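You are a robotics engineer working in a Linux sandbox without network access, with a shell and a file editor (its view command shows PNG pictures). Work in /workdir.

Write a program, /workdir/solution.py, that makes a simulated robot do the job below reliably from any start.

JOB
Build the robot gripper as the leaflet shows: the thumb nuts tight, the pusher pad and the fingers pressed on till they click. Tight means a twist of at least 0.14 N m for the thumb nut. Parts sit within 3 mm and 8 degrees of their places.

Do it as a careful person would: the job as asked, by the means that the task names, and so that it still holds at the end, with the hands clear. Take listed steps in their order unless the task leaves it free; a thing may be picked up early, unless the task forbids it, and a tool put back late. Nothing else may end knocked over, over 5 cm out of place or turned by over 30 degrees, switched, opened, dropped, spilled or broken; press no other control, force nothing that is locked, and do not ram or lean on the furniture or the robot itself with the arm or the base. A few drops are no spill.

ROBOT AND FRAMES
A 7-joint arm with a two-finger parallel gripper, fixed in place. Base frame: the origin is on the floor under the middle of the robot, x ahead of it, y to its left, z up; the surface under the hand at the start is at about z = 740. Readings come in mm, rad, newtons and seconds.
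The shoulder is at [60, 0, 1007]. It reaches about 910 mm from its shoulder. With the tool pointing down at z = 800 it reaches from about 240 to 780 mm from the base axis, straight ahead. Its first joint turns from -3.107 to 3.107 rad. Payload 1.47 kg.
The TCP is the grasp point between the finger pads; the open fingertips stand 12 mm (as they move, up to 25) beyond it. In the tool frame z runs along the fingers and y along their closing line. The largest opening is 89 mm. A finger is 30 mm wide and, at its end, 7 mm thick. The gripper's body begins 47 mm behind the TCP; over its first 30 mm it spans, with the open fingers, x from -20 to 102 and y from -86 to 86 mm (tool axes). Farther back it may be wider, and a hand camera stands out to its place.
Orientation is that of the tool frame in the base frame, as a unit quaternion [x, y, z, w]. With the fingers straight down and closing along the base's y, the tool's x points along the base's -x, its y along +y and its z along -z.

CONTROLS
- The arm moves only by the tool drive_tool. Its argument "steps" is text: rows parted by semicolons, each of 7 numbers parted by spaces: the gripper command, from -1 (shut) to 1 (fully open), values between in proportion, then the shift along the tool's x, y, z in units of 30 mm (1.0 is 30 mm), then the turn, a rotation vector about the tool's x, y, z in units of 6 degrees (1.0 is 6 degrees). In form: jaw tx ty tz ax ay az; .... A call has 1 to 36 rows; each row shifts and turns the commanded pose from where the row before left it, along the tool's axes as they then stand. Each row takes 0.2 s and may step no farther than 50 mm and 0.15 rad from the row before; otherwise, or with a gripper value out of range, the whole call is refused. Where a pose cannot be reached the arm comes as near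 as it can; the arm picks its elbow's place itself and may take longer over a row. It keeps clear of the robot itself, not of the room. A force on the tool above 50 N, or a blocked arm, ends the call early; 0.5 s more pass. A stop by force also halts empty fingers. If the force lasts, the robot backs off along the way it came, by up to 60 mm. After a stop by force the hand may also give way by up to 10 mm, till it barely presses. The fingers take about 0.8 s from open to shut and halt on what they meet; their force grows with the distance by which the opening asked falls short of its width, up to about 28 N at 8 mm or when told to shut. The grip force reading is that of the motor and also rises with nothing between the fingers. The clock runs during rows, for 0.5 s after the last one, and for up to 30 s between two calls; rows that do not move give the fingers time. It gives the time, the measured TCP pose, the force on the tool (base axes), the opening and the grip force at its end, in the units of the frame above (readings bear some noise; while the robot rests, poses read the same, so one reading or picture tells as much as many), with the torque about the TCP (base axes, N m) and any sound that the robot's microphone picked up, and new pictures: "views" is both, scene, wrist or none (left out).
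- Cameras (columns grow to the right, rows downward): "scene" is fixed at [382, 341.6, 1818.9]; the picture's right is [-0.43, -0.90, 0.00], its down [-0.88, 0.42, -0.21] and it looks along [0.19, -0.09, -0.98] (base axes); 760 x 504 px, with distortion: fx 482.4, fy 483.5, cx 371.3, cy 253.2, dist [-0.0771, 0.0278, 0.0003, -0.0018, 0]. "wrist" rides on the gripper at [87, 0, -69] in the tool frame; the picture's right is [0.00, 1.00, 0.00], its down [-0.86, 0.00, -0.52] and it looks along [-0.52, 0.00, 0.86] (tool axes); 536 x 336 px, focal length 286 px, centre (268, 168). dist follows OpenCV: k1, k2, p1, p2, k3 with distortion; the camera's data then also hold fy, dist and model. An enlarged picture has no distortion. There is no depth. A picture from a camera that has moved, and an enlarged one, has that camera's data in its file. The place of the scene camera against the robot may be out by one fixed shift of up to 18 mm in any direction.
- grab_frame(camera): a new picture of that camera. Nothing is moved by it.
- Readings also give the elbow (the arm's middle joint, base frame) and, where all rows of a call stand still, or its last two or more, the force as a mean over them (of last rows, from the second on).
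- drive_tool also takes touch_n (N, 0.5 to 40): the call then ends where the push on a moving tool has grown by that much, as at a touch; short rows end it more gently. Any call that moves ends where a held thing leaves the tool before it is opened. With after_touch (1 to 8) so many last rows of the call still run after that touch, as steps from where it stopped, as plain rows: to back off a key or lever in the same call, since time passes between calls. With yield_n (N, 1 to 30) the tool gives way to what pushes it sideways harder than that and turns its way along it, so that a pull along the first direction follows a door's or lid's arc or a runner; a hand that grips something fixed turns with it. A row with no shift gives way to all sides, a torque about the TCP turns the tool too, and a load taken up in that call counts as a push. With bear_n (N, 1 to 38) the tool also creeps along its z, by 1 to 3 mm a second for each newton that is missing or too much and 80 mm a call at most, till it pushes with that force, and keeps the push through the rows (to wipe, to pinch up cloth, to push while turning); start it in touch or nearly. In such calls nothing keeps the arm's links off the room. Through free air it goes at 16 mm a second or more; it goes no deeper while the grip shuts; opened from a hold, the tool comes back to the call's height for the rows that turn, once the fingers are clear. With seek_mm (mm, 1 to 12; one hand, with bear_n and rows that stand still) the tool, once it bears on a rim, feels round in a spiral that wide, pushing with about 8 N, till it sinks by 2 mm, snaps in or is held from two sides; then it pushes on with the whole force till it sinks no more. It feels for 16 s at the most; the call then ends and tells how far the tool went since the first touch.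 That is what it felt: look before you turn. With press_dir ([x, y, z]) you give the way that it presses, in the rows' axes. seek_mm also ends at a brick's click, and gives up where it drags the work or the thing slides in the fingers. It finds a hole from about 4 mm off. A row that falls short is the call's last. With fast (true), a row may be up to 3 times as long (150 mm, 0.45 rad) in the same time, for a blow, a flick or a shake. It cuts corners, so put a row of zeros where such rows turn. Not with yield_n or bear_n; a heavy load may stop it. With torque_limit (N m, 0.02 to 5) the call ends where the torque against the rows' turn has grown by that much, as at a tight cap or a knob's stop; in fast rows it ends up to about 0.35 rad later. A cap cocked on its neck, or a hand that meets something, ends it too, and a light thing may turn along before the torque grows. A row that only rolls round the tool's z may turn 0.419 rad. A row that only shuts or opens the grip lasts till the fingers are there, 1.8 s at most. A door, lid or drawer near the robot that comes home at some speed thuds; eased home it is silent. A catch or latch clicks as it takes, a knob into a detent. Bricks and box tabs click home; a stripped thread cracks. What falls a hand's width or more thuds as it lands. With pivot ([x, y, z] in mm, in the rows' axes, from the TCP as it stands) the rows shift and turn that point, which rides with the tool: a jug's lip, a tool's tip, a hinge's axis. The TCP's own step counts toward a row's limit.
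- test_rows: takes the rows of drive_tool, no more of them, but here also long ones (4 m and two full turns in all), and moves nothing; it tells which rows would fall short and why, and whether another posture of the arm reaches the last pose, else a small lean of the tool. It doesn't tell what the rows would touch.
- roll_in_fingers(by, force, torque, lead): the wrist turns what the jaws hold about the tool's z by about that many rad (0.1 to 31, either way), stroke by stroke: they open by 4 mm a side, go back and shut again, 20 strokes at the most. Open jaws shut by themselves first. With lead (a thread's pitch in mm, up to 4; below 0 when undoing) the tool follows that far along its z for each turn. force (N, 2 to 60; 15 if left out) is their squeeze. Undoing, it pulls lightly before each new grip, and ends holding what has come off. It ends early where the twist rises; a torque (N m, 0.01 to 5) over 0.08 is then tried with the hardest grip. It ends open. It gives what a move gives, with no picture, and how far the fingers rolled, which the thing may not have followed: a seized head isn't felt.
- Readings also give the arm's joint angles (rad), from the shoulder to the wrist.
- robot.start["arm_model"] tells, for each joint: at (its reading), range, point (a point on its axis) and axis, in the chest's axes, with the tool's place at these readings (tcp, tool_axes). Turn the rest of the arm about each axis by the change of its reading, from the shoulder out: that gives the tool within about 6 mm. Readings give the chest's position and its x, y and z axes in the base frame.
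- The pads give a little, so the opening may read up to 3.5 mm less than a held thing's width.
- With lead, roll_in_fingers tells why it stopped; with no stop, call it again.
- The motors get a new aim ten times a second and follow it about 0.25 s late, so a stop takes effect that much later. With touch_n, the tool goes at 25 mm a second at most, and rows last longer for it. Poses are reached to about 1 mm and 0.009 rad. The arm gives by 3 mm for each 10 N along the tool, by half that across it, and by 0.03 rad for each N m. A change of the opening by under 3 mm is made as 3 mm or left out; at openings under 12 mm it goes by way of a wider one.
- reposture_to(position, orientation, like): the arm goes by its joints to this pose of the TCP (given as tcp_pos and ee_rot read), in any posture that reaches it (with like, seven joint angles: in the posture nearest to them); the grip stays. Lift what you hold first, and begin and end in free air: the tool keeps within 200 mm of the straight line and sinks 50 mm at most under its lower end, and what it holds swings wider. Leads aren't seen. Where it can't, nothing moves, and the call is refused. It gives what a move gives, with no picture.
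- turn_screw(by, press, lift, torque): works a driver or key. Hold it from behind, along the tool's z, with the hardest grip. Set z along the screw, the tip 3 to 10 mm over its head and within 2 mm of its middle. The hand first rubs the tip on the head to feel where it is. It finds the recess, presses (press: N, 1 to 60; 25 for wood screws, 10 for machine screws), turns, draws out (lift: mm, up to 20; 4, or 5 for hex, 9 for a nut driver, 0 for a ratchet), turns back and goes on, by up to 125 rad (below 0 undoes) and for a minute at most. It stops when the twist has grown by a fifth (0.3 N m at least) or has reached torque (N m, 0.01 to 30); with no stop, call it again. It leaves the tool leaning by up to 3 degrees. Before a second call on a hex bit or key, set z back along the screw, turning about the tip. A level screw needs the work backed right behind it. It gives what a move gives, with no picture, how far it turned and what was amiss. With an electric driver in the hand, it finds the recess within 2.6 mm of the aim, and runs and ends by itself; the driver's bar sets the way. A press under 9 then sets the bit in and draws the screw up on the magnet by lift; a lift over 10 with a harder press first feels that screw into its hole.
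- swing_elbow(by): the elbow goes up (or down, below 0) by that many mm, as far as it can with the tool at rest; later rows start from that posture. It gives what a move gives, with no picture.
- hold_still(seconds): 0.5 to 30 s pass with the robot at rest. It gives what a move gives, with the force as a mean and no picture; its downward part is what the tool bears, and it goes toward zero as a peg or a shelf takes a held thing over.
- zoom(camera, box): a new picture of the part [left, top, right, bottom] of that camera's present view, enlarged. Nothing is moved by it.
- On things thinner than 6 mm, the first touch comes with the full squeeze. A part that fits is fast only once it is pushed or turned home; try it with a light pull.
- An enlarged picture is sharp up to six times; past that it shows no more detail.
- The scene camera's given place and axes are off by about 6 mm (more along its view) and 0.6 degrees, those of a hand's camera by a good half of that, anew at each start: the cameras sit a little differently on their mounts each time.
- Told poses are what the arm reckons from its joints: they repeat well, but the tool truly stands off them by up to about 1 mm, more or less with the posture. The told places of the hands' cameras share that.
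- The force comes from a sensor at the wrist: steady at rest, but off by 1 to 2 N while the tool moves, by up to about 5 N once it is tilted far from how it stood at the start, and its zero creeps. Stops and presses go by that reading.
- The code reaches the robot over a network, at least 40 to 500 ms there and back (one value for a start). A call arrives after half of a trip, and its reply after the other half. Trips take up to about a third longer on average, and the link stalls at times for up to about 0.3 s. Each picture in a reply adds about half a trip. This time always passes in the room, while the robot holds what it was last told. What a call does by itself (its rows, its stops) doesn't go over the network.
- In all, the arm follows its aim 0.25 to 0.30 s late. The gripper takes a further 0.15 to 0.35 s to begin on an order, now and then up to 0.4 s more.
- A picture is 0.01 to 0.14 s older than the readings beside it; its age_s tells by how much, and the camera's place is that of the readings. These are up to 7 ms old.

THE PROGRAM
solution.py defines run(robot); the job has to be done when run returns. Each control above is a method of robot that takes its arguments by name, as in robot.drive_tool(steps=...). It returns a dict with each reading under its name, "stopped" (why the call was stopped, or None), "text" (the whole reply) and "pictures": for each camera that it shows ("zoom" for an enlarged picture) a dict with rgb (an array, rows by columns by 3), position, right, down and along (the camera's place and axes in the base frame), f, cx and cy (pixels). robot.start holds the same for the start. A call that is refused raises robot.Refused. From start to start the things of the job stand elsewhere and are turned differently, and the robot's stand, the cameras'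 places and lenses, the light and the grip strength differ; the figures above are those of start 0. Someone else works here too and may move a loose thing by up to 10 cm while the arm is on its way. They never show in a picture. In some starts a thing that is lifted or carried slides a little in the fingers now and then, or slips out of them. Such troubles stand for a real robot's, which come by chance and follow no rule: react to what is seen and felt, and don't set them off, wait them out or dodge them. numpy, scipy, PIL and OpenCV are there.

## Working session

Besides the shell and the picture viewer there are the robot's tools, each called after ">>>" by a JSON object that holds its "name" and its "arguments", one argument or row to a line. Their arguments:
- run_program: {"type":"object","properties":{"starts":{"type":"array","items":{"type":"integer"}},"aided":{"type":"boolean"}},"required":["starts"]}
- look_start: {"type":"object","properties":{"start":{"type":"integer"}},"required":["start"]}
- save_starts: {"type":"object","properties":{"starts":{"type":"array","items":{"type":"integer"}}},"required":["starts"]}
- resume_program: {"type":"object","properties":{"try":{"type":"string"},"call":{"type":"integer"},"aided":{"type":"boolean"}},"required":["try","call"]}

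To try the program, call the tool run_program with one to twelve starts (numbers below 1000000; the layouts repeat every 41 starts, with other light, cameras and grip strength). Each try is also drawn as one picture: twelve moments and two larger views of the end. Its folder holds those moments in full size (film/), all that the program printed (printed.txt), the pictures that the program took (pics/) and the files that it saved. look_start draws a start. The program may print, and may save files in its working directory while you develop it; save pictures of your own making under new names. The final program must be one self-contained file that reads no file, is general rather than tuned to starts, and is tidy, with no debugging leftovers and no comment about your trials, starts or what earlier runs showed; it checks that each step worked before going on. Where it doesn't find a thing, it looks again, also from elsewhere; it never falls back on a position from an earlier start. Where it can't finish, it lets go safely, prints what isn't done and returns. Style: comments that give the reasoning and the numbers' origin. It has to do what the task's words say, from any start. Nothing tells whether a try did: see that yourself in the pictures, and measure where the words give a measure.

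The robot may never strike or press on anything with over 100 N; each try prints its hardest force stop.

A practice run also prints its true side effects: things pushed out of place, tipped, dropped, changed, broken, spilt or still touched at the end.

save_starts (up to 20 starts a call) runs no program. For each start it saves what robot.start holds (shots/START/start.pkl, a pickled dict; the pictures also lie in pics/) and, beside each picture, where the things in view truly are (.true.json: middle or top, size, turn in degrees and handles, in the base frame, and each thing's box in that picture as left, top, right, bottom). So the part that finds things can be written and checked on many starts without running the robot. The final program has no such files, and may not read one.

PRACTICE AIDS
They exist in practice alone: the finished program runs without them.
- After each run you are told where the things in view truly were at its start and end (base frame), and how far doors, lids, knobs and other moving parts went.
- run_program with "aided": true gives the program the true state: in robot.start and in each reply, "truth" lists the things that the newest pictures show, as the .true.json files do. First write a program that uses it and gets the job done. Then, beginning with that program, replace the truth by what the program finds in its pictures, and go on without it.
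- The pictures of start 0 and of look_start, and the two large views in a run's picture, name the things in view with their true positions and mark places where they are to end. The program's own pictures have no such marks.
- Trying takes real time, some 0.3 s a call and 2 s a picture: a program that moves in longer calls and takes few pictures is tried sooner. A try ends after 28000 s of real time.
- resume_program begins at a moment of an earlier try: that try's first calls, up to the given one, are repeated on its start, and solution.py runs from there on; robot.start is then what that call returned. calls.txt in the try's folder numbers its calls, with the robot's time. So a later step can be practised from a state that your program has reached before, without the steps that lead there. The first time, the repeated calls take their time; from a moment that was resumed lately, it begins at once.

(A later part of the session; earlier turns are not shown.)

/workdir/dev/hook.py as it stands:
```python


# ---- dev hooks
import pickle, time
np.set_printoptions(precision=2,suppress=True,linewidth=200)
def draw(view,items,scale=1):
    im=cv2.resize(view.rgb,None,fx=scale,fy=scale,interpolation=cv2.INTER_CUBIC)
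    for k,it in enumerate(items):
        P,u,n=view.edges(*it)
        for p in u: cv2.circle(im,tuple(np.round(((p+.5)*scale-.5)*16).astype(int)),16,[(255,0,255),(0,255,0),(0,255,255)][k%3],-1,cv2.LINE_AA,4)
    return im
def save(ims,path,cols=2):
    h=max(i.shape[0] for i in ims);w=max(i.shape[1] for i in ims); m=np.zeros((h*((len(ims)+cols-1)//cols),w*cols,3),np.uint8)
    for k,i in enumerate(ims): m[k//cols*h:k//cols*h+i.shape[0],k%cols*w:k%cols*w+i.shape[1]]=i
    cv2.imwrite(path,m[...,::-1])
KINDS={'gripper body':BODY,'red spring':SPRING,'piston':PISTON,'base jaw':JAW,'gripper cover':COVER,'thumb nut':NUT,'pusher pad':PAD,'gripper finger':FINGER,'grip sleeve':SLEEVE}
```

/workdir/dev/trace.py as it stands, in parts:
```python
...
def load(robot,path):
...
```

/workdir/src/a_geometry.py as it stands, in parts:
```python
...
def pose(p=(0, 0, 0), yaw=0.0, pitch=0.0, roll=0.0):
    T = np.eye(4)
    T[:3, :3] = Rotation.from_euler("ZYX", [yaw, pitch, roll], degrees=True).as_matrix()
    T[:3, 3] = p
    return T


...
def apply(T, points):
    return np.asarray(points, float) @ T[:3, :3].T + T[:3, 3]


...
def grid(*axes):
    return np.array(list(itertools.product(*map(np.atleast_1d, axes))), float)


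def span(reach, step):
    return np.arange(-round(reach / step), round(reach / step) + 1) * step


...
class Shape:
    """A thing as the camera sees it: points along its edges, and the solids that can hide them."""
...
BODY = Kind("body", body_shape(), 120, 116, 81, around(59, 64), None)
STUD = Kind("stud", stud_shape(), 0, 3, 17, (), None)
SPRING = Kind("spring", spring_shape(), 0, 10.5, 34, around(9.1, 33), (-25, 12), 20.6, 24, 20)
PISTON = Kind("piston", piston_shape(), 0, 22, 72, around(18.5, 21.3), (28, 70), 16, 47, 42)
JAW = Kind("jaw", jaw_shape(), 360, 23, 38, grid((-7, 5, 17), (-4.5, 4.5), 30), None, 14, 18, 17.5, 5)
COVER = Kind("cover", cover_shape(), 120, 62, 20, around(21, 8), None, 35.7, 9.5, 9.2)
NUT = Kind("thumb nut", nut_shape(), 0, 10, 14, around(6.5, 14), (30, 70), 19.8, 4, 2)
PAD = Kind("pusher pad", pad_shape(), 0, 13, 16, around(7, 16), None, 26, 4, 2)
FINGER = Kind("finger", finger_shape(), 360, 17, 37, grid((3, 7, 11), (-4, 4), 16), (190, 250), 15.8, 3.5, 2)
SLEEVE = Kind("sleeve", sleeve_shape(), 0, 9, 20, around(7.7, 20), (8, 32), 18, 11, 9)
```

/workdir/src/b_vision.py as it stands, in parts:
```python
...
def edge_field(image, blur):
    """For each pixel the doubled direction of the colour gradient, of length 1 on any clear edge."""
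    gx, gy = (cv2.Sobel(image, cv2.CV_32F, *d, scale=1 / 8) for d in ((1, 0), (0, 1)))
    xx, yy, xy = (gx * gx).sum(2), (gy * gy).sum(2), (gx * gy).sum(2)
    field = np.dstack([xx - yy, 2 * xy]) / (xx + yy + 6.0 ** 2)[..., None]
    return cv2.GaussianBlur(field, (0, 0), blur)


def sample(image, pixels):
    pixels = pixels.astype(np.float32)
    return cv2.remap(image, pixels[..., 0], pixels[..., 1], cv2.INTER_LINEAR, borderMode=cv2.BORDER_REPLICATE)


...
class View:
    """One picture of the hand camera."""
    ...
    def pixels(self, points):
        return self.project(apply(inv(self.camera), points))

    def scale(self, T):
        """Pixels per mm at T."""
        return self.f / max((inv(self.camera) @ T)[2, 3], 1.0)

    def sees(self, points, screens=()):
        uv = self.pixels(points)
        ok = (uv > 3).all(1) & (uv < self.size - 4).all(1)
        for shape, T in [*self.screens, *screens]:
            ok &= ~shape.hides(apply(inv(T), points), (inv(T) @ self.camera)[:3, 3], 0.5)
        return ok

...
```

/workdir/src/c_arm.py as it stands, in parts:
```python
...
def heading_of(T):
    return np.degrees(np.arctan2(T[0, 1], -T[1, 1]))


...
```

```bash
cd /workdir && grep -c heard runs/015_start3/trace.txt; grep heard runs/015_start3/trace.txt | cut -c1-60; cat > dev/vl.py <<'E'
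import sys,glob
exec(open('/workdir/src/a_geometry.py').read()+open('/workdir/src/b_vision.py').read()+open('/workdir/src/c_arm.py').read()+open('/workdir/dev/hook.py').read())
ALLK=[BODY,STUD,SPRING,PISTON,JAW,COVER,NUT,PAD,FINGER,SLEEVE]; BYNAME={k.name:k for k in ALLK}
def shp(d):
    s=Shape(); s.__dict__.update(d); return s
def loadv(f):
    d=pickle.load(open(f,'rb')); t=d['told']
    v=View(dict(rgb=d['rgb'],f=d['f'],cx=d['centre'][0]+.5,cy=d['centre'][1]+.5,right=t[:3,0],down=t[:3,1],along=t[:3,2],position=t[:3,3]),inv(t)@d['camera'])
    v.tool=d['tool']; v.screens=[(shp(a),b) for a,b in d['screens']]; v.d=d; v.kind=BYNAME[d['kind']]; v.shape=shp(d['shape'])
    return v
E
cat > dev/t4.py <<'E'
exec(open('/workdir/dev/vl.py').read())
# edge energy on bare board beside the parts
for f in sorted(glob.glob('runs/015_start[134]/v*.pkl')):
    v=loadv(f)
    if tuple(v.d['sigma'])!=(3,3,0.7,0,0,5) or v.kind in (COVER,BODY): continue
    T=v.d['pose']; k=v.kind
    if v.scale(T)<3: continue
    E=norm(edge_field(v.image,1.0),axis=2); out=[]
    for side in (-1,1):
        P=apply(pose(T[:3,3],heading_of(v.tool)),grid(span(15,2),side*(min(k.radius,22)+np.arange(3,14,2)),0))
        P=P[v.sees(P,[(k.shape,T)])]
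        out.append(float(np.mean(sample(E,v.pixels(P)[None])>0.25)) if len(P) else -1)
    if max(out)>0: print(f[5:],k.name,np.round(out,2))
E
python3 dev/t4.py
```

```text
4
  #208 drive 24 {'touch_n': 32} t=897 p=[486.2  56.6 869.1] 
  #222 drive 11 {'touch_n': 30} t=937 p=[496.4  96.5 847.2] 
  #265 drive 24 {'touch_n': 32} t=1026 p=[510.7  32.8 879.4]
  #303 drive 17  t=1103 p=[511.7 -81.  915.4] F=[-0.1 -0.6  
015_start1/v032.pkl thumb nut [0.01 0.  ]
015_start1/v039.pkl thumb nut [0.02 0.  ]
015_start1/v040.pkl thumb nut [0.29 0.14]
015_start1/v041.pkl thumb nut [0.1 0. ]
015_start1/v042.pkl thumb nut [0.   0.15]
015_start1/v043.pkl thumb nut [0.02 0.  ]
015_start1/v049.pkl thumb nut [0.02 0.  ]
015_start1/v050.pkl thumb nut [0.29 0.13]
015_start1/v051.pkl thumb nut [0.14 0.  ]
015_start1/v052.pkl thumb nut [0.12 0.06]
015_start1/v053.pkl thumb nut [0.3  0.35]
015_start1/v054.pkl thumb nut [0.03 0.  ]
015_start1/v055.pkl thumb nut [0.13 0.  ]
015_start1/v056.pkl thumb nut [0.25 0.26]
015_start1/v057.pkl thumb nut [0.21 0.08]
015_start1/v058.pkl thumb nut [0.05 0.  ]
015_start1/v059.pkl thumb nut [0.03 0.  ]
015_start1/v060.pkl thumb nut [0.21 0.07]
015_start1/v061.pkl thumb nut [0.2  0.07]
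015_start3/v009.pkl piston [0.11 0.05]
015_start3/v032.pkl thumb nut [0.01 0.  ]
015_start3/v038.pkl thumb nut [0.02 0.  ]
015_start3/v044.pkl thumb nut [0.02 0.  ]
015_start3/v050.pkl pusher pad [0.02 0.  ]
015_start3/v051.pkl pusher pad [0.   0.01]
015_start3/v084.pkl sleeve [0.01 0.  ]
015_start4/v009.pkl piston [0.09 0.03]
015_start4/v032.pkl thumb nut [0.02 0.  ]
015_start4/v038.pkl thumb nut [0.02 0.  ]
015_start4/v050.pkl pusher pad [0.   0.02]
```

```bash
cd /workdir && ls && wc -l src/* dev/* && cat mk.sh && cat src/a_geometry.py
```

```text
__pycache__
dev
mk.sh
mont.py
pics
runs
shots
solution.py
src
start0
  309 src/a_geometry.py
  201 src/b_vision.py
  135 src/c_arm.py
  320 src/d_job.py
    1 dev/cal11.npy
    1 dev/cal18.npy
   22 dev/dims1.py
   54 dev/dims2.py
  137 dev/dl.py
   20 dev/e1.py
   29 dev/e2.py
    8 dev/e3.py
   25 dev/e4.py
   15 dev/e5.py
    8 dev/e6.py
   16 dev/hook.py
   19 dev/kin0.py
   47 dev/lib0.py
   52 dev/lib1.py
   26 dev/t1.py
   26 dev/t2.py
    9 dev/t3.py
   13 dev/t4.py
   58 dev/trace.py
   85 dev/vis1.py
   10 dev/vl.py
 1646 total
#!/bin/bash
# mk.sh LAST [RESUME_STATE]
cd /workdir
R=None; [ -n "$2" ] && R="'/workdir/runs/$2'"
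(cat src/[a-z]_*.py dev/hook.py dev/trace.py; echo "LAST=${1:-99}; RESUME=$R") > solution.py
python3 -m py_compile solution.py
import itertools
from collections import namedtuple
from dataclasses import dataclass

import cv2
import numpy as np
from numpy.linalg import inv, norm
from scipy.spatial.transform import Rotation


# ------------------------------------------------------------------ geometry
# Poses are 4 x 4 matrices; lengths are in mm, angles in degrees.

def pose(p=(0, 0, 0), yaw=0.0, pitch=0.0, roll=0.0):
    T = np.eye(4)
    T[:3, :3] = Rotation.from_euler("ZYX", [yaw, pitch, roll], degrees=True).as_matrix()
    T[:3, 3] = p
    return T


def nudge(v):
    """Pose from a shift v[:3] and a rotation vector v[3:]."""
    T = np.eye(4)
    T[:3, :3] = Rotation.from_rotvec(np.array(v[3:6], float), degrees=True).as_matrix()
    T[:3, 3] = v[:3]
    return T


def twist(T):
    """The inverse of nudge."""
    return np.r_[T[:3, 3], Rotation.from_matrix(T[:3, :3]).as_rotvec(degrees=True)]


def apply(T, points):
    return np.asarray(points, float) @ T[:3, :3].T + T[:3, 3]


def raised(T, height):
    return pose((0, 0, height)) @ T


def wrap(angle, period=360.0):
    return (angle + period / 2) % period - period / 2


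def yaw_of(T):
    return np.degrees(np.arctan2(-T[0, 1], T[1, 1]))


def apart(A, B):
    """Level distance between two poses."""
    return norm(A[:2, 3] - B[:2, 3])


def grid(*axes):
    return np.array(list(itertools.product(*map(np.atleast_1d, axes))), float)


def span(reach, step):
    return np.arange(-round(reach / step), round(reach / step) + 1) * step


# -------------------------------------------------------------------- shapes

class Shape:
    """A thing as the camera sees it: points along its edges, and the solids that can hide them."""

    def __init__(self):
        self.points, self.tangents = np.zeros((0, 3)), np.zeros((0, 3))
        self.flanks = []    # upright cylinders, whose outline depends on the viewpoint
        self.solids = []

    def edge(self, points, tangents):
        self.points = np.vstack([self.points, points])
        self.tangents = np.vstack([self.tangents, tangents])

    def ring(self, r, z, x=0.0, arc=(0, 360)):
        n = int((16 + 2 * r) * (arc[1] - arc[0]) / 360)
        a = np.radians(arc[0] + (np.arange(n) + 0.5) / n * (arc[1] - arc[0]))
        self.edge(np.c_[x + r * np.cos(a), r * np.sin(a), np.full(n, z)], np.c_[-np.sin(a), np.cos(a), 0 * a])

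    def line(self, a, b):
        a, d = np.array(a, float), np.subtract(b, a)
        n = max(3, int(norm(d) / 2))
        self.edge(a + np.outer(np.arange(1, n + 1) / (n + 1), d), np.tile(d / norm(d), (n, 1)))

    def oblong(self, x0, x1, half, z):
        corners = [(x0, -half, z), (x1, -half, z), (x1, half, z), (x0, half, z)]
        for i in range(4):
            self.line(corners[i - 1], corners[i])

    def cylinder(self, r, z0, z1, x=0.0, bore=0.0, outline=True):
        self.solids.append((pose((-x, 0, 0)), np.array([-r, -r, z0]), np.array([r, r, z1]), bore))
        if outline:
            self.flanks.append((np.array([x, 0, z0]), r, z1 - z0))

    def block(self, x0, x1, y0, y1, z0, z1):
        self.solids.append((np.eye(4), np.array([x0, y0, z0]), np.array([x1, y1, z1]), None))

    def include(self, other, T):
        """Adds another upright shape that stands at T."""
        self.edge(apply(T, other.points), other.tangents @ T[:3, :3].T)
        self.flanks += [(apply(T, foot), r, height) for foot, r, height in other.flanks]
        self.solids += [(into @ inv(T), *rest) for into, *rest in other.solids]
        return self

    def outline(self, eye):
        """Edge points and their tangents, with the cylinders' flanks as seen from eye."""
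        points, tangents = [self.points], [self.tangents]
        for foot, r, height in self.flanks:
            d = eye[:2] - foot[:2]
            n = int(np.clip(height / 2, 3, 12))
            for side in (-1, 1):
                a = np.arctan2(d[1], d[0]) + side * np.arccos(min(1.0, r / norm(d)))
                rise = np.outer(np.arange(1, n + 1) / (n + 1), (0, 0, height))
                points.append(foot + (r * np.cos(a), r * np.sin(a), 0) + rise)
                tangents.append(np.tile((0.0, 0.0, 1.0), (n, 1)))
        return np.vstack(points), np.vstack(tangents)

    def hides(self, points, eye, grow):
        """Which points have one of the solids, grown by that much, between them and the eye."""
        hidden = np.zeros(len(points), bool)
        for into, low, high, bore in self.solids:
            start = apply(into, points)
            ray = apply(into, eye) - start
            ray[np.abs(ray) < 1e-9] = 1e-9
            t0, t1 = (low - grow - start) / ray, (high + grow - start) / ray
            enter, leave = np.minimum(t0, t1).max(1), np.maximum(t0, t1).min(1)
            if bore is not None:
                a, b = (ray[:, :2] ** 2).sum(1), (start[:, :2] * ray[:, :2]).sum(1)
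                root = np.sqrt(np.maximum(b * b - a * ((start[:, :2] ** 2).sum(1) - (high[0] + grow) ** 2), 0))
                enter, leave = np.maximum(enter, (-b - root) / a), np.minimum(leave, (-b + root) / a)
                widest = np.maximum(*(norm(start[:, :2] + t[:, None] * ray[:, :2], axis=1)
                                      for t in (np.maximum(enter, 0), leave)))
                leave[widest < bore - grow] = -1     # the ray stays within the bore
            hidden |= (leave > enter) & (leave > 0) & (enter < 1)
        return hidden


# The sizes below were measured on the parts with the hand camera, from several sides, to about
# 0.2 mm. Each part's origin is the middle of its underside; its x points away from the gripper's axis.

def stud_shape():
    s = Shape()
    s.ring(2, 17)
    s.cylinder(2.95, 1, 16)
    return s


def body_shape():
    s, third = Shape(), Shape()
    s.ring(62, 64)
    s.cylinder(62, 0, 64, bore=23.2, outline=False)
    for y in (-12.3, 12.3):                          # a jaw's slot
        third.line((21, y, 64), (56.3, y, 64))
    third.line((56.3, -12.3, 64), (56.3, 12.3, 64))
    third.ring(23.2, 64, arc=(36, 84))
    third.include(stud_shape(), pose((-45, 0, 64)))
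    for yaw in (0, 120, 240):
        s.include(third, pose(yaw=yaw))
    return s


def spring_shape():
    s = Shape()
    s.ring(10.3, 32.3)
    s.ring(7.85, 32.3)
    s.ring(10.3, 1.5)
    s.cylinder(10.3, 1.5, 32.3)
    return s


def piston_shape():
    s = Shape()
    for r, z0, z1 in ((21.75, 1, 21.3), (15, 21.3, 37.6), (8, 37.6, 70.5)):
        s.ring(r, z0)
        s.ring(r, z1)
        s.cylinder(r, z0, z1)
    s.ring(6.5, 72)
    return s


def jaw_shape():
    s = Shape()
    s.oblong(-20, 19.7, 11.9, 0)
    s.oblong(-14, 19.7, 11.9, 15.6)
    s.line((-20, -11.9, 6), (-20, 11.9, 6))
    s.oblong(-9.8, 19.7, 6.95, 15.6)
    s.oblong(-9.8, 19.7, 6.95, 30)
    for side in (-1, 1):
        s.line((-20, side * 11.9, 6), (-14, side * 11.9, 15.6))      # the wedge
        s.line((19.7, side * 11.9, 0), (19.7, side * 11.9, 15.6))
        for x in (-9.8, 19.7):
            s.line((x, side * 6.95, 15.6), (x, side * 6.95, 30))
    s.block(-20, 19.7, -11.9, 11.9, 0, 6)
    s.block(-14, 19.7, -11.9, 11.9, 0, 15.6)
    s.block(-9.8, 19.7, -6.95, 6.95, 15, 30)
    for x in (-3, 13):                               # the pins that take a finger
        s.ring(1.5, 38, x)
        s.cylinder(2.5, 30, 37, x)
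    return s


def cover_shape():
    s, third = Shape(), Shape()
    for r, z0, z1 in ((62, 0, 8), (17.85, 8, 20)):
        s.ring(r, z0)
        s.ring(r, z1)
        s.cylinder(r, z0, z1, bore=8.6)
    s.ring(8.6, 20)
    third.oblong(25, 57, 7.7, 8)
    third.ring(3.45, 8, x=-45)
    for yaw in (0, 120, 240):
        s.include(third, pose(yaw=yaw))
    return s


def nut_shape():
    s = Shape()
    s.ring(9.7, 14)
    s.ring(3.5, 14)
    s.ring(9.7, 4)
    s.cylinder(9.7, 4, 14)
    return s


def pad_shape():
    s = Shape()
    s.ring(13, 0)
    s.ring(13, 14.5)
    s.ring(11.5, 16)
    s.cylinder(13, 0, 14.5)
    s.cylinder(11.5, 14, 16, outline=False)
    return s


def finger_shape():
    s = Shape()
    s.oblong(-14.9, 14.9, 7.9, 0)
    s.oblong(-14.9, 14.9, 7.9, 16.1)
    for x, y in grid((-14.9, 14.9), (-7.9, 7.9)):
        s.line((x, y, 0), (x, y, 16.1))
    s.block(-14.9, 14.9, -7.9, 7.9, 0, 16.1)
    s.cylinder(5, 16.1, 35.5, x=-7)                  # the post that takes a sleeve
    s.ring(5, 35.5, x=-7)
    s.ring(3.5, 37, x=-7)
    return s


def sleeve_shape():
    s = Shape()
    s.ring(9, 0.3)
    s.ring(9, 19.8)
    s.ring(5.25, 18.9)
    s.cylinder(9, 0.3, 19.8, bore=6.5)
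    return s


def tip_reach(opening):
    """How far the fingertips stand beyond the TCP (felt out on the bench: the fingers swing on links)."""
    return np.interp(opening, (20, 30, 40, 50, 70, 89), (24.9, 24.6, 23.8, 22.4, 18.5, 12.0))


def hand_shape(opening):
    """The robot's own fingers in the tool frame, as far as they get in the camera's way."""
    s, tip, y = Shape(), tip_reach(opening), opening / 2
    for y0, y1, z in ((y, y + 7, tip), (y, y + 13, tip - 18), (y, y + 30, tip - 32)):
        s.block(-15, 15, y0, y1, -47, z)
        s.block(-15, 15, -y1, -y0, -47, z)
    return s


@dataclass(eq=False)
class Kind:
    name: str
    shape: Shape
    period: float       # the turn after which it looks the same; 0 for a round thing
    radius: float
    height: float
    spots: tuple        # points on its top at which its colour is read
    hue: tuple          # range of hue there (degrees), or None for grey, white and black
    width: float = 0    # between the pads
    tips: float = 0     # height on the part of the fingertips that hold it ...
    floor: float = 0    # ... and what no corner of them may go below
    middle: float = 0   # x of the grip

    def look_alikes(self, T):
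        """A jaw's or finger's top is nearly alike both ways round: only the whole shape tells which."""
        return [T, T @ pose((2 * self.middle, 0, 0), 180)] if self.period == 360 else [T]

    def box(self, T):
        r = min(self.radius, 62)
        return apply(T, [*around(r, 0), *around(r, self.height)])


def around(r, z):
    return tuple((r * np.cos(a), r * np.sin(a), z) for a in np.arange(12) * np.pi / 6)


BODY = Kind("body", body_shape(), 120, 116, 81, around(59, 64), None)
STUD = Kind("stud", stud_shape(), 0, 3, 17, (), None)
SPRING = Kind("spring", spring_shape(), 0, 10.5, 34, around(9.1, 33), (-25, 12), 20.6, 24, 20)
PISTON = Kind("piston", piston_shape(), 0, 22, 72, around(18.5, 21.3), (28, 70), 16, 47, 42)
JAW = Kind("jaw", jaw_shape(), 360, 23, 38, grid((-7, 5, 17), (-4.5, 4.5), 30), None, 14, 18, 17.5, 5)
COVER = Kind("cover", cover_shape(), 120, 62, 20, around(21, 8), None, 35.7, 9.5, 9.2)
NUT = Kind("thumb nut", nut_shape(), 0, 10, 14, around(6.5, 14), (30, 70), 19.8, 4, 2)
PAD = Kind("pusher pad", pad_shape(), 0, 13, 16, around(7, 16), None, 26, 4, 2)
FINGER = Kind("finger", finger_shape(), 360, 17, 37, grid((3, 7, 11), (-4, 4), 16), (190, 250), 15.8, 3.5, 2)
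SLEEVE = Kind("sleeve", sleeve_shape(), 0, 9, 20, around(7.7, 20), (8, 32), 18, 11, 9)
```

```bash
cd /workdir && cat src/b_vision.py
```

```text
# -------------------------------------------------------------------- vision

Match = namedtuple("Match", "points normals pixels weights")
Sighting = namedtuple("Sighting", "pose support")
QUARTER_TURN = np.array([[0.0, 1.0], [-1.0, 0.0]])


def best_of(sightings):
    return max(sightings, key=lambda s: s.support)


def doubled(directions):
    """Unit vectors at twice the angle: equal for an edge from dark to light and from light to dark."""
    x, y = directions[..., 0], directions[..., 1]
    return np.stack([x * x - y * y, 2 * x * y], -1) / np.maximum(x * x + y * y, 1e-12)[..., None]


def edge_field(image, blur):
    """For each pixel the doubled direction of the colour gradient, of length 1 on any clear edge."""
    gx, gy = (cv2.Sobel(image, cv2.CV_32F, *d, scale=1 / 8) for d in ((1, 0), (0, 1)))
    xx, yy, xy = (gx * gx).sum(2), (gy * gy).sum(2), (gx * gy).sum(2)
    field = np.dstack([xx - yy, 2 * xy]) / (xx + yy + 6.0 ** 2)[..., None]
    return cv2.GaussianBlur(field, (0, 0), blur)


def sample(image, pixels):
    pixels = pixels.astype(np.float32)
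    return cv2.remap(image, pixels[..., 0], pixels[..., 1], cv2.INTER_LINEAR, borderMode=cv2.BORDER_REPLICATE)


def solve(matches, cameras, sigma, x, scale):
    """Robust least squares: the x for which cameras(x), a list of (view, camera <- thing), lay the
    matched points on their edges. sigma is the spread expected of x; 0 holds a value fixed."""
    def residuals(x):
        return np.concatenate([((view.project(apply(T, m.points)) - m.pixels) * m.normals).sum(1)
                               for m, (view, T) in zip(matches, cameras(x))])

    x, sigma = np.array(x, float), np.array(sigma, float)
    free = np.flatnonzero(sigma)
    r = residuals(x)
    J = np.array([(residuals(x + 1e-3 * np.eye(len(x))[i]) - r) / 1e-3 for i in free]).T
    strength, step = np.concatenate([m.weights for m in matches]), np.zeros(len(free))
    for _ in range(6):
        w = strength / (1 + ((r + J @ step) / scale) ** 2) ** 2
        step = -np.linalg.solve(J.T @ (J * w[:, None]) + np.diag(sigma[free] ** -2),
                                J.T @ (w * r) + x[free] / sigma[free] ** 2)
    x[free] += step
    return x


class View:
    """One picture of the hand camera."""

    def __init__(self, picture, correction):
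        self.rgb, self.f = picture["rgb"], picture["f"]
        self.centre = np.array([picture["cx"], picture["cy"]]) - 0.5
        self.size = np.array(self.rgb.shape[1::-1])
        self.told = np.eye(4)
        self.told[:3, :3] = Rotation.from_matrix(
            np.column_stack([picture["right"], picture["down"], picture["along"]])).as_matrix()
        self.told[:3, 3] = picture["position"]
        self.camera = self.told @ correction
        self.screens = []       # (shape, pose) of what may stand in front of the thing looked for
        # The square root makes edges in the shade count like those in the light.
        self.image = cv2.GaussianBlur(16 * np.sqrt(self.rgb.astype(np.float32) + 8), (0, 0), 0.8)

    def project(self, in_camera):
        return self.centre + self.f * in_camera[..., :2] / np.maximum(in_camera[..., 2:], 1.0)

    def pixels(self, points):
        return self.project(apply(inv(self.camera), points))

    def scale(self, T):
        """Pixels per mm at T."""
        return self.f / max((inv(self.camera) @ T)[2, 3], 1.0)

    def sees(self, points, screens=()):
        uv = self.pixels(points)
        ok = (uv > 3).all(1) & (uv < self.size - 4).all(1)
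        for shape, T in [*self.screens, *screens]:
            ok &= ~shape.hides(apply(inv(T), points), (inv(T) @ self.camera)[:3, 3], 0.5)
        return ok

    def edges(self, shape, T, screens=()):
        """The shape's visible edge points, their pixels and the edges' normals in the picture."""
        eye = (inv(T) @ self.camera)[:3, 3]
        points, tangents = shape.outline(eye)
        ok = ~shape.hides(points, eye, -0.25) & self.sees(apply(T, points), screens)
        points, tangents = points[ok], tangents[ok]
        uv = self.pixels(apply(T, points))
        normals = (self.pixels(apply(T, points + 0.01 * tangents)) - uv) @ QUARTER_TURN
        return points, uv, normals / np.maximum(norm(normals, axis=1), 1e-9)[:, None]

    def match(self, shape, T, reach, screens=()):
        """Looks across each edge of the shape, up to reach pixels, for the edge in the picture."""
        points, uv, normals = self.edges(shape, T, screens)
        if len(points) < 12:
            return None
        t = span(reach + 1.5, 0.5)
        across = uv[:, None] + t[:, None] * normals[:, None]
        profile = sum(sample(self.image, across + k * (normals @ QUARTER_TURN)[:, None]) for k in (-1.5, 0, 1.5)) / 3
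        slope, t = norm(profile[:, 2:] - profile[:, :-2], axis=2), t[2:-2]
        before, here, after = slope[:, :-2], slope[:, 1:-1], slope[:, 2:]
        merit = ((here >= before) & (here > after)) * np.minimum(here, 25) * np.exp(-0.5 * (t / (0.6 * reach)) ** 2)
        best = np.arange(len(points)), merit.argmax(1)
        found = merit[best] > 0
        bend = np.minimum(before[best] - 2 * here[best] + after[best], -1e-6)
        offset = t[best[1]] + found * 0.25 * (before[best] - after[best]) / bend
        return Match(points, normals, uv + offset[:, None] * normals, found * np.clip((here[best] - 2) / 8, 0, 1))

    def support(self, shape, T, screens=()):
        """The share of the shape's visible edges that the picture shows where they should be."""
        slack = max(0.8, 0.3 * self.scale(T))
        m = self.match(shape, T, 2 * slack, screens)
        if m is None:
            return 0.0
        return float(np.mean(m.weights * (norm(self.pixels(apply(T, m.points)) - m.pixels, axis=1) < slack)))

    def fit(self, shape, T, sigma, reach=1.5, screens=()):
        """Refines a pose that is right to about reach mm. sigma: see solve; in the thing's own axes."""
        x, into = np.zeros(6), inv(self.camera) @ T
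        for share in (1, 0.7, 0.5, 0.3, 0.2, 0.2):
            pixels = max(2.0, share * reach * self.scale(T))
            m = self.match(shape, T @ nudge(x), pixels, screens)
            if m is None:
                return Sighting(T, 0.0)
            x = solve([m], lambda x: [(self, into @ nudge(x))], sigma, x, max(0.6, pixels / 3))
        return Sighting(T @ nudge(x), self.support(shape, T @ nudge(x), screens))

    def scan(self, shape, T, trials, step, screens=()):
        """Of the trial nudges of T (step mm apart), the one that lays most of the shape on edges."""
        points, _, normals = self.edges(shape, T, screens)
        if len(points) < 12:
            return T
        some = slice(None, None, 1 + len(points) // 200)
        points, normals = points[some], normals[some]
        field = edge_field(self.image, max(0.7, 0.5 * step * self.scale(T)))
        turned = Rotation.from_rotvec(trials[:, 3:], degrees=True).as_matrix() @ points.T
        uv = self.project(apply(inv(self.camera) @ T, turned.transpose(0, 2, 1) + trials[:, None, :3]))
        return T @ nudge(trials[(sample(field, uv) * doubled(normals)).sum((1, 2)).argmax()])

    def locate(self, kind, shape, T, reach, sigma, screens=()):
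        """Finds an upright thing that is within reach mm of T and turned so far that its rim moves as much."""
        step = max(0.5, reach / 8)
        turns = span(reach, 1.5 * step) * np.degrees(1 / min(kind.radius, 62)) / 2 if kind.period else 0
        T = self.scan(shape, T, grid(span(reach, step), span(reach, step), 0, 0, 0, turns), step, screens)
        return self.fit(shape, T, np.multiply(sigma, (1, 1, 1, 1, 1, bool(kind.period))), 1.5 * step + sigma[2], screens)

    def colour_fits(self, kind, T):
        spots = apply(T, kind.spots)
        spots = spots[self.sees(spots)]
        if len(spots) < 3:
            return False
        rgb = np.median(sample(self.rgb, self.pixels(spots)[None])[0], 0).astype(np.float32)
        hue, saturation, value = cv2.cvtColor(rgb[None, None] / 255, cv2.COLOR_RGB2HSV)[0, 0]
        if kind.hue is None:
            return saturation < 0.33
        glare = value > 0.9 and saturation < 0.3     # a top that mirrors the lamp loses its colour
        return glare or saturation > 0.12 and (hue - kind.hue[0]) % 360 < kind.hue[1] - kind.hue[0]

    def search(self, kind, shape, z, most=4):
        """Sightings of a thing that stands upright on the level z, anywhere in the picture.

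        The picture is redrawn as from straight above at the height of each of the shape's level rims;
        there the rims look the same wherever the thing stands, so they can be found by correlation."""
        cell = 1.25 if kind.radius < 40 else 2.0
        corners = np.c_[(grid((0, 1), (0, 1)) * self.size - self.centre) / self.f, np.ones(4)] @ self.camera[:3, :3].T
        drop = self.camera[2, 3] - z
        ground = self.camera[:2, 3] + corners[:, :2] * (drop / np.maximum(-corners[:, 2], 0.55))[:, None]
        xs, ys = (np.arange(ground[:, i].min(), ground[:, i].max(), cell) for i in (0, 1))
        plane = np.dstack(np.meshgrid(xs, ys))
        rims = ((np.abs(shape.tangents[:, 2]) < 0.01) & (shape.points[:, 2] > 6.5)
                & ~shape.hides(shape.points, np.array([0, 0, 1e4]), -0.25))
        heights = np.round(shape.points[:, 2] / 2)
        yaws = np.arange(0, kind.period, np.degrees(2.4 * cell / min(kind.radius, 62))) if kind.period else [0.0]
        half = int(norm(shape.points[rims, :2], axis=1).max() / cell) + 2
        image = cv2.GaussianBlur(self.image, (0, 0), max(0.3, 0.35 * cell * self.f / drop))
        scores = np.zeros((len(yaws), *plane.shape[:2]), np.float32)
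        for height in np.unique(heights[rims]):
            layer = rims & (heights == height)
            uv = self.pixels(np.dstack([plane, np.full(plane.shape[:2], z + shape.points[layer, 2].mean())]))
            field = edge_field(sample(image, uv), 0.6) * ((uv > 2) & (uv < self.size - 3)).all(2)[..., None]
            channels = cv2.split(field.astype(np.float32))
            for score, yaw in zip(scores, yaws):
                turn = pose(yaw=yaw)
                column, row = np.round(apply(turn, shape.points[layer])[:, :2] / cell + half).astype(int).T
                kernel = np.zeros((2 * half + 1, 2 * half + 1, 2), np.float32)
                np.add.at(kernel, (row, column), -doubled(apply(turn, shape.tangents[layer])))
                for channel, weights in zip(channels, cv2.split(kernel)):
                    score += cv2.filter2D(channel, -1, weights, borderType=cv2.BORDER_CONSTANT) / rims.sum()
        best = scores.max(0)
        peaks = np.argwhere((best == cv2.dilate(best, np.ones((half, half), np.uint8))) & (best > 0.15))
        found = []
        for row, column in sorted(peaks, key=lambda p: -best[tuple(p)])[:12]:
            T = pose((*plane[row, column], z), yaws[scores[:, row, column].argmax()])
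            if len(found) < most and self.colour_fits(kind, T):
                found.append(best_of(self.fit(shape, W, (2, 2, 0.5, 0, 0, 4 * bool(kind.period)), 2 * cell)
                                     for W in kind.look_alikes(T)))
        return found
```

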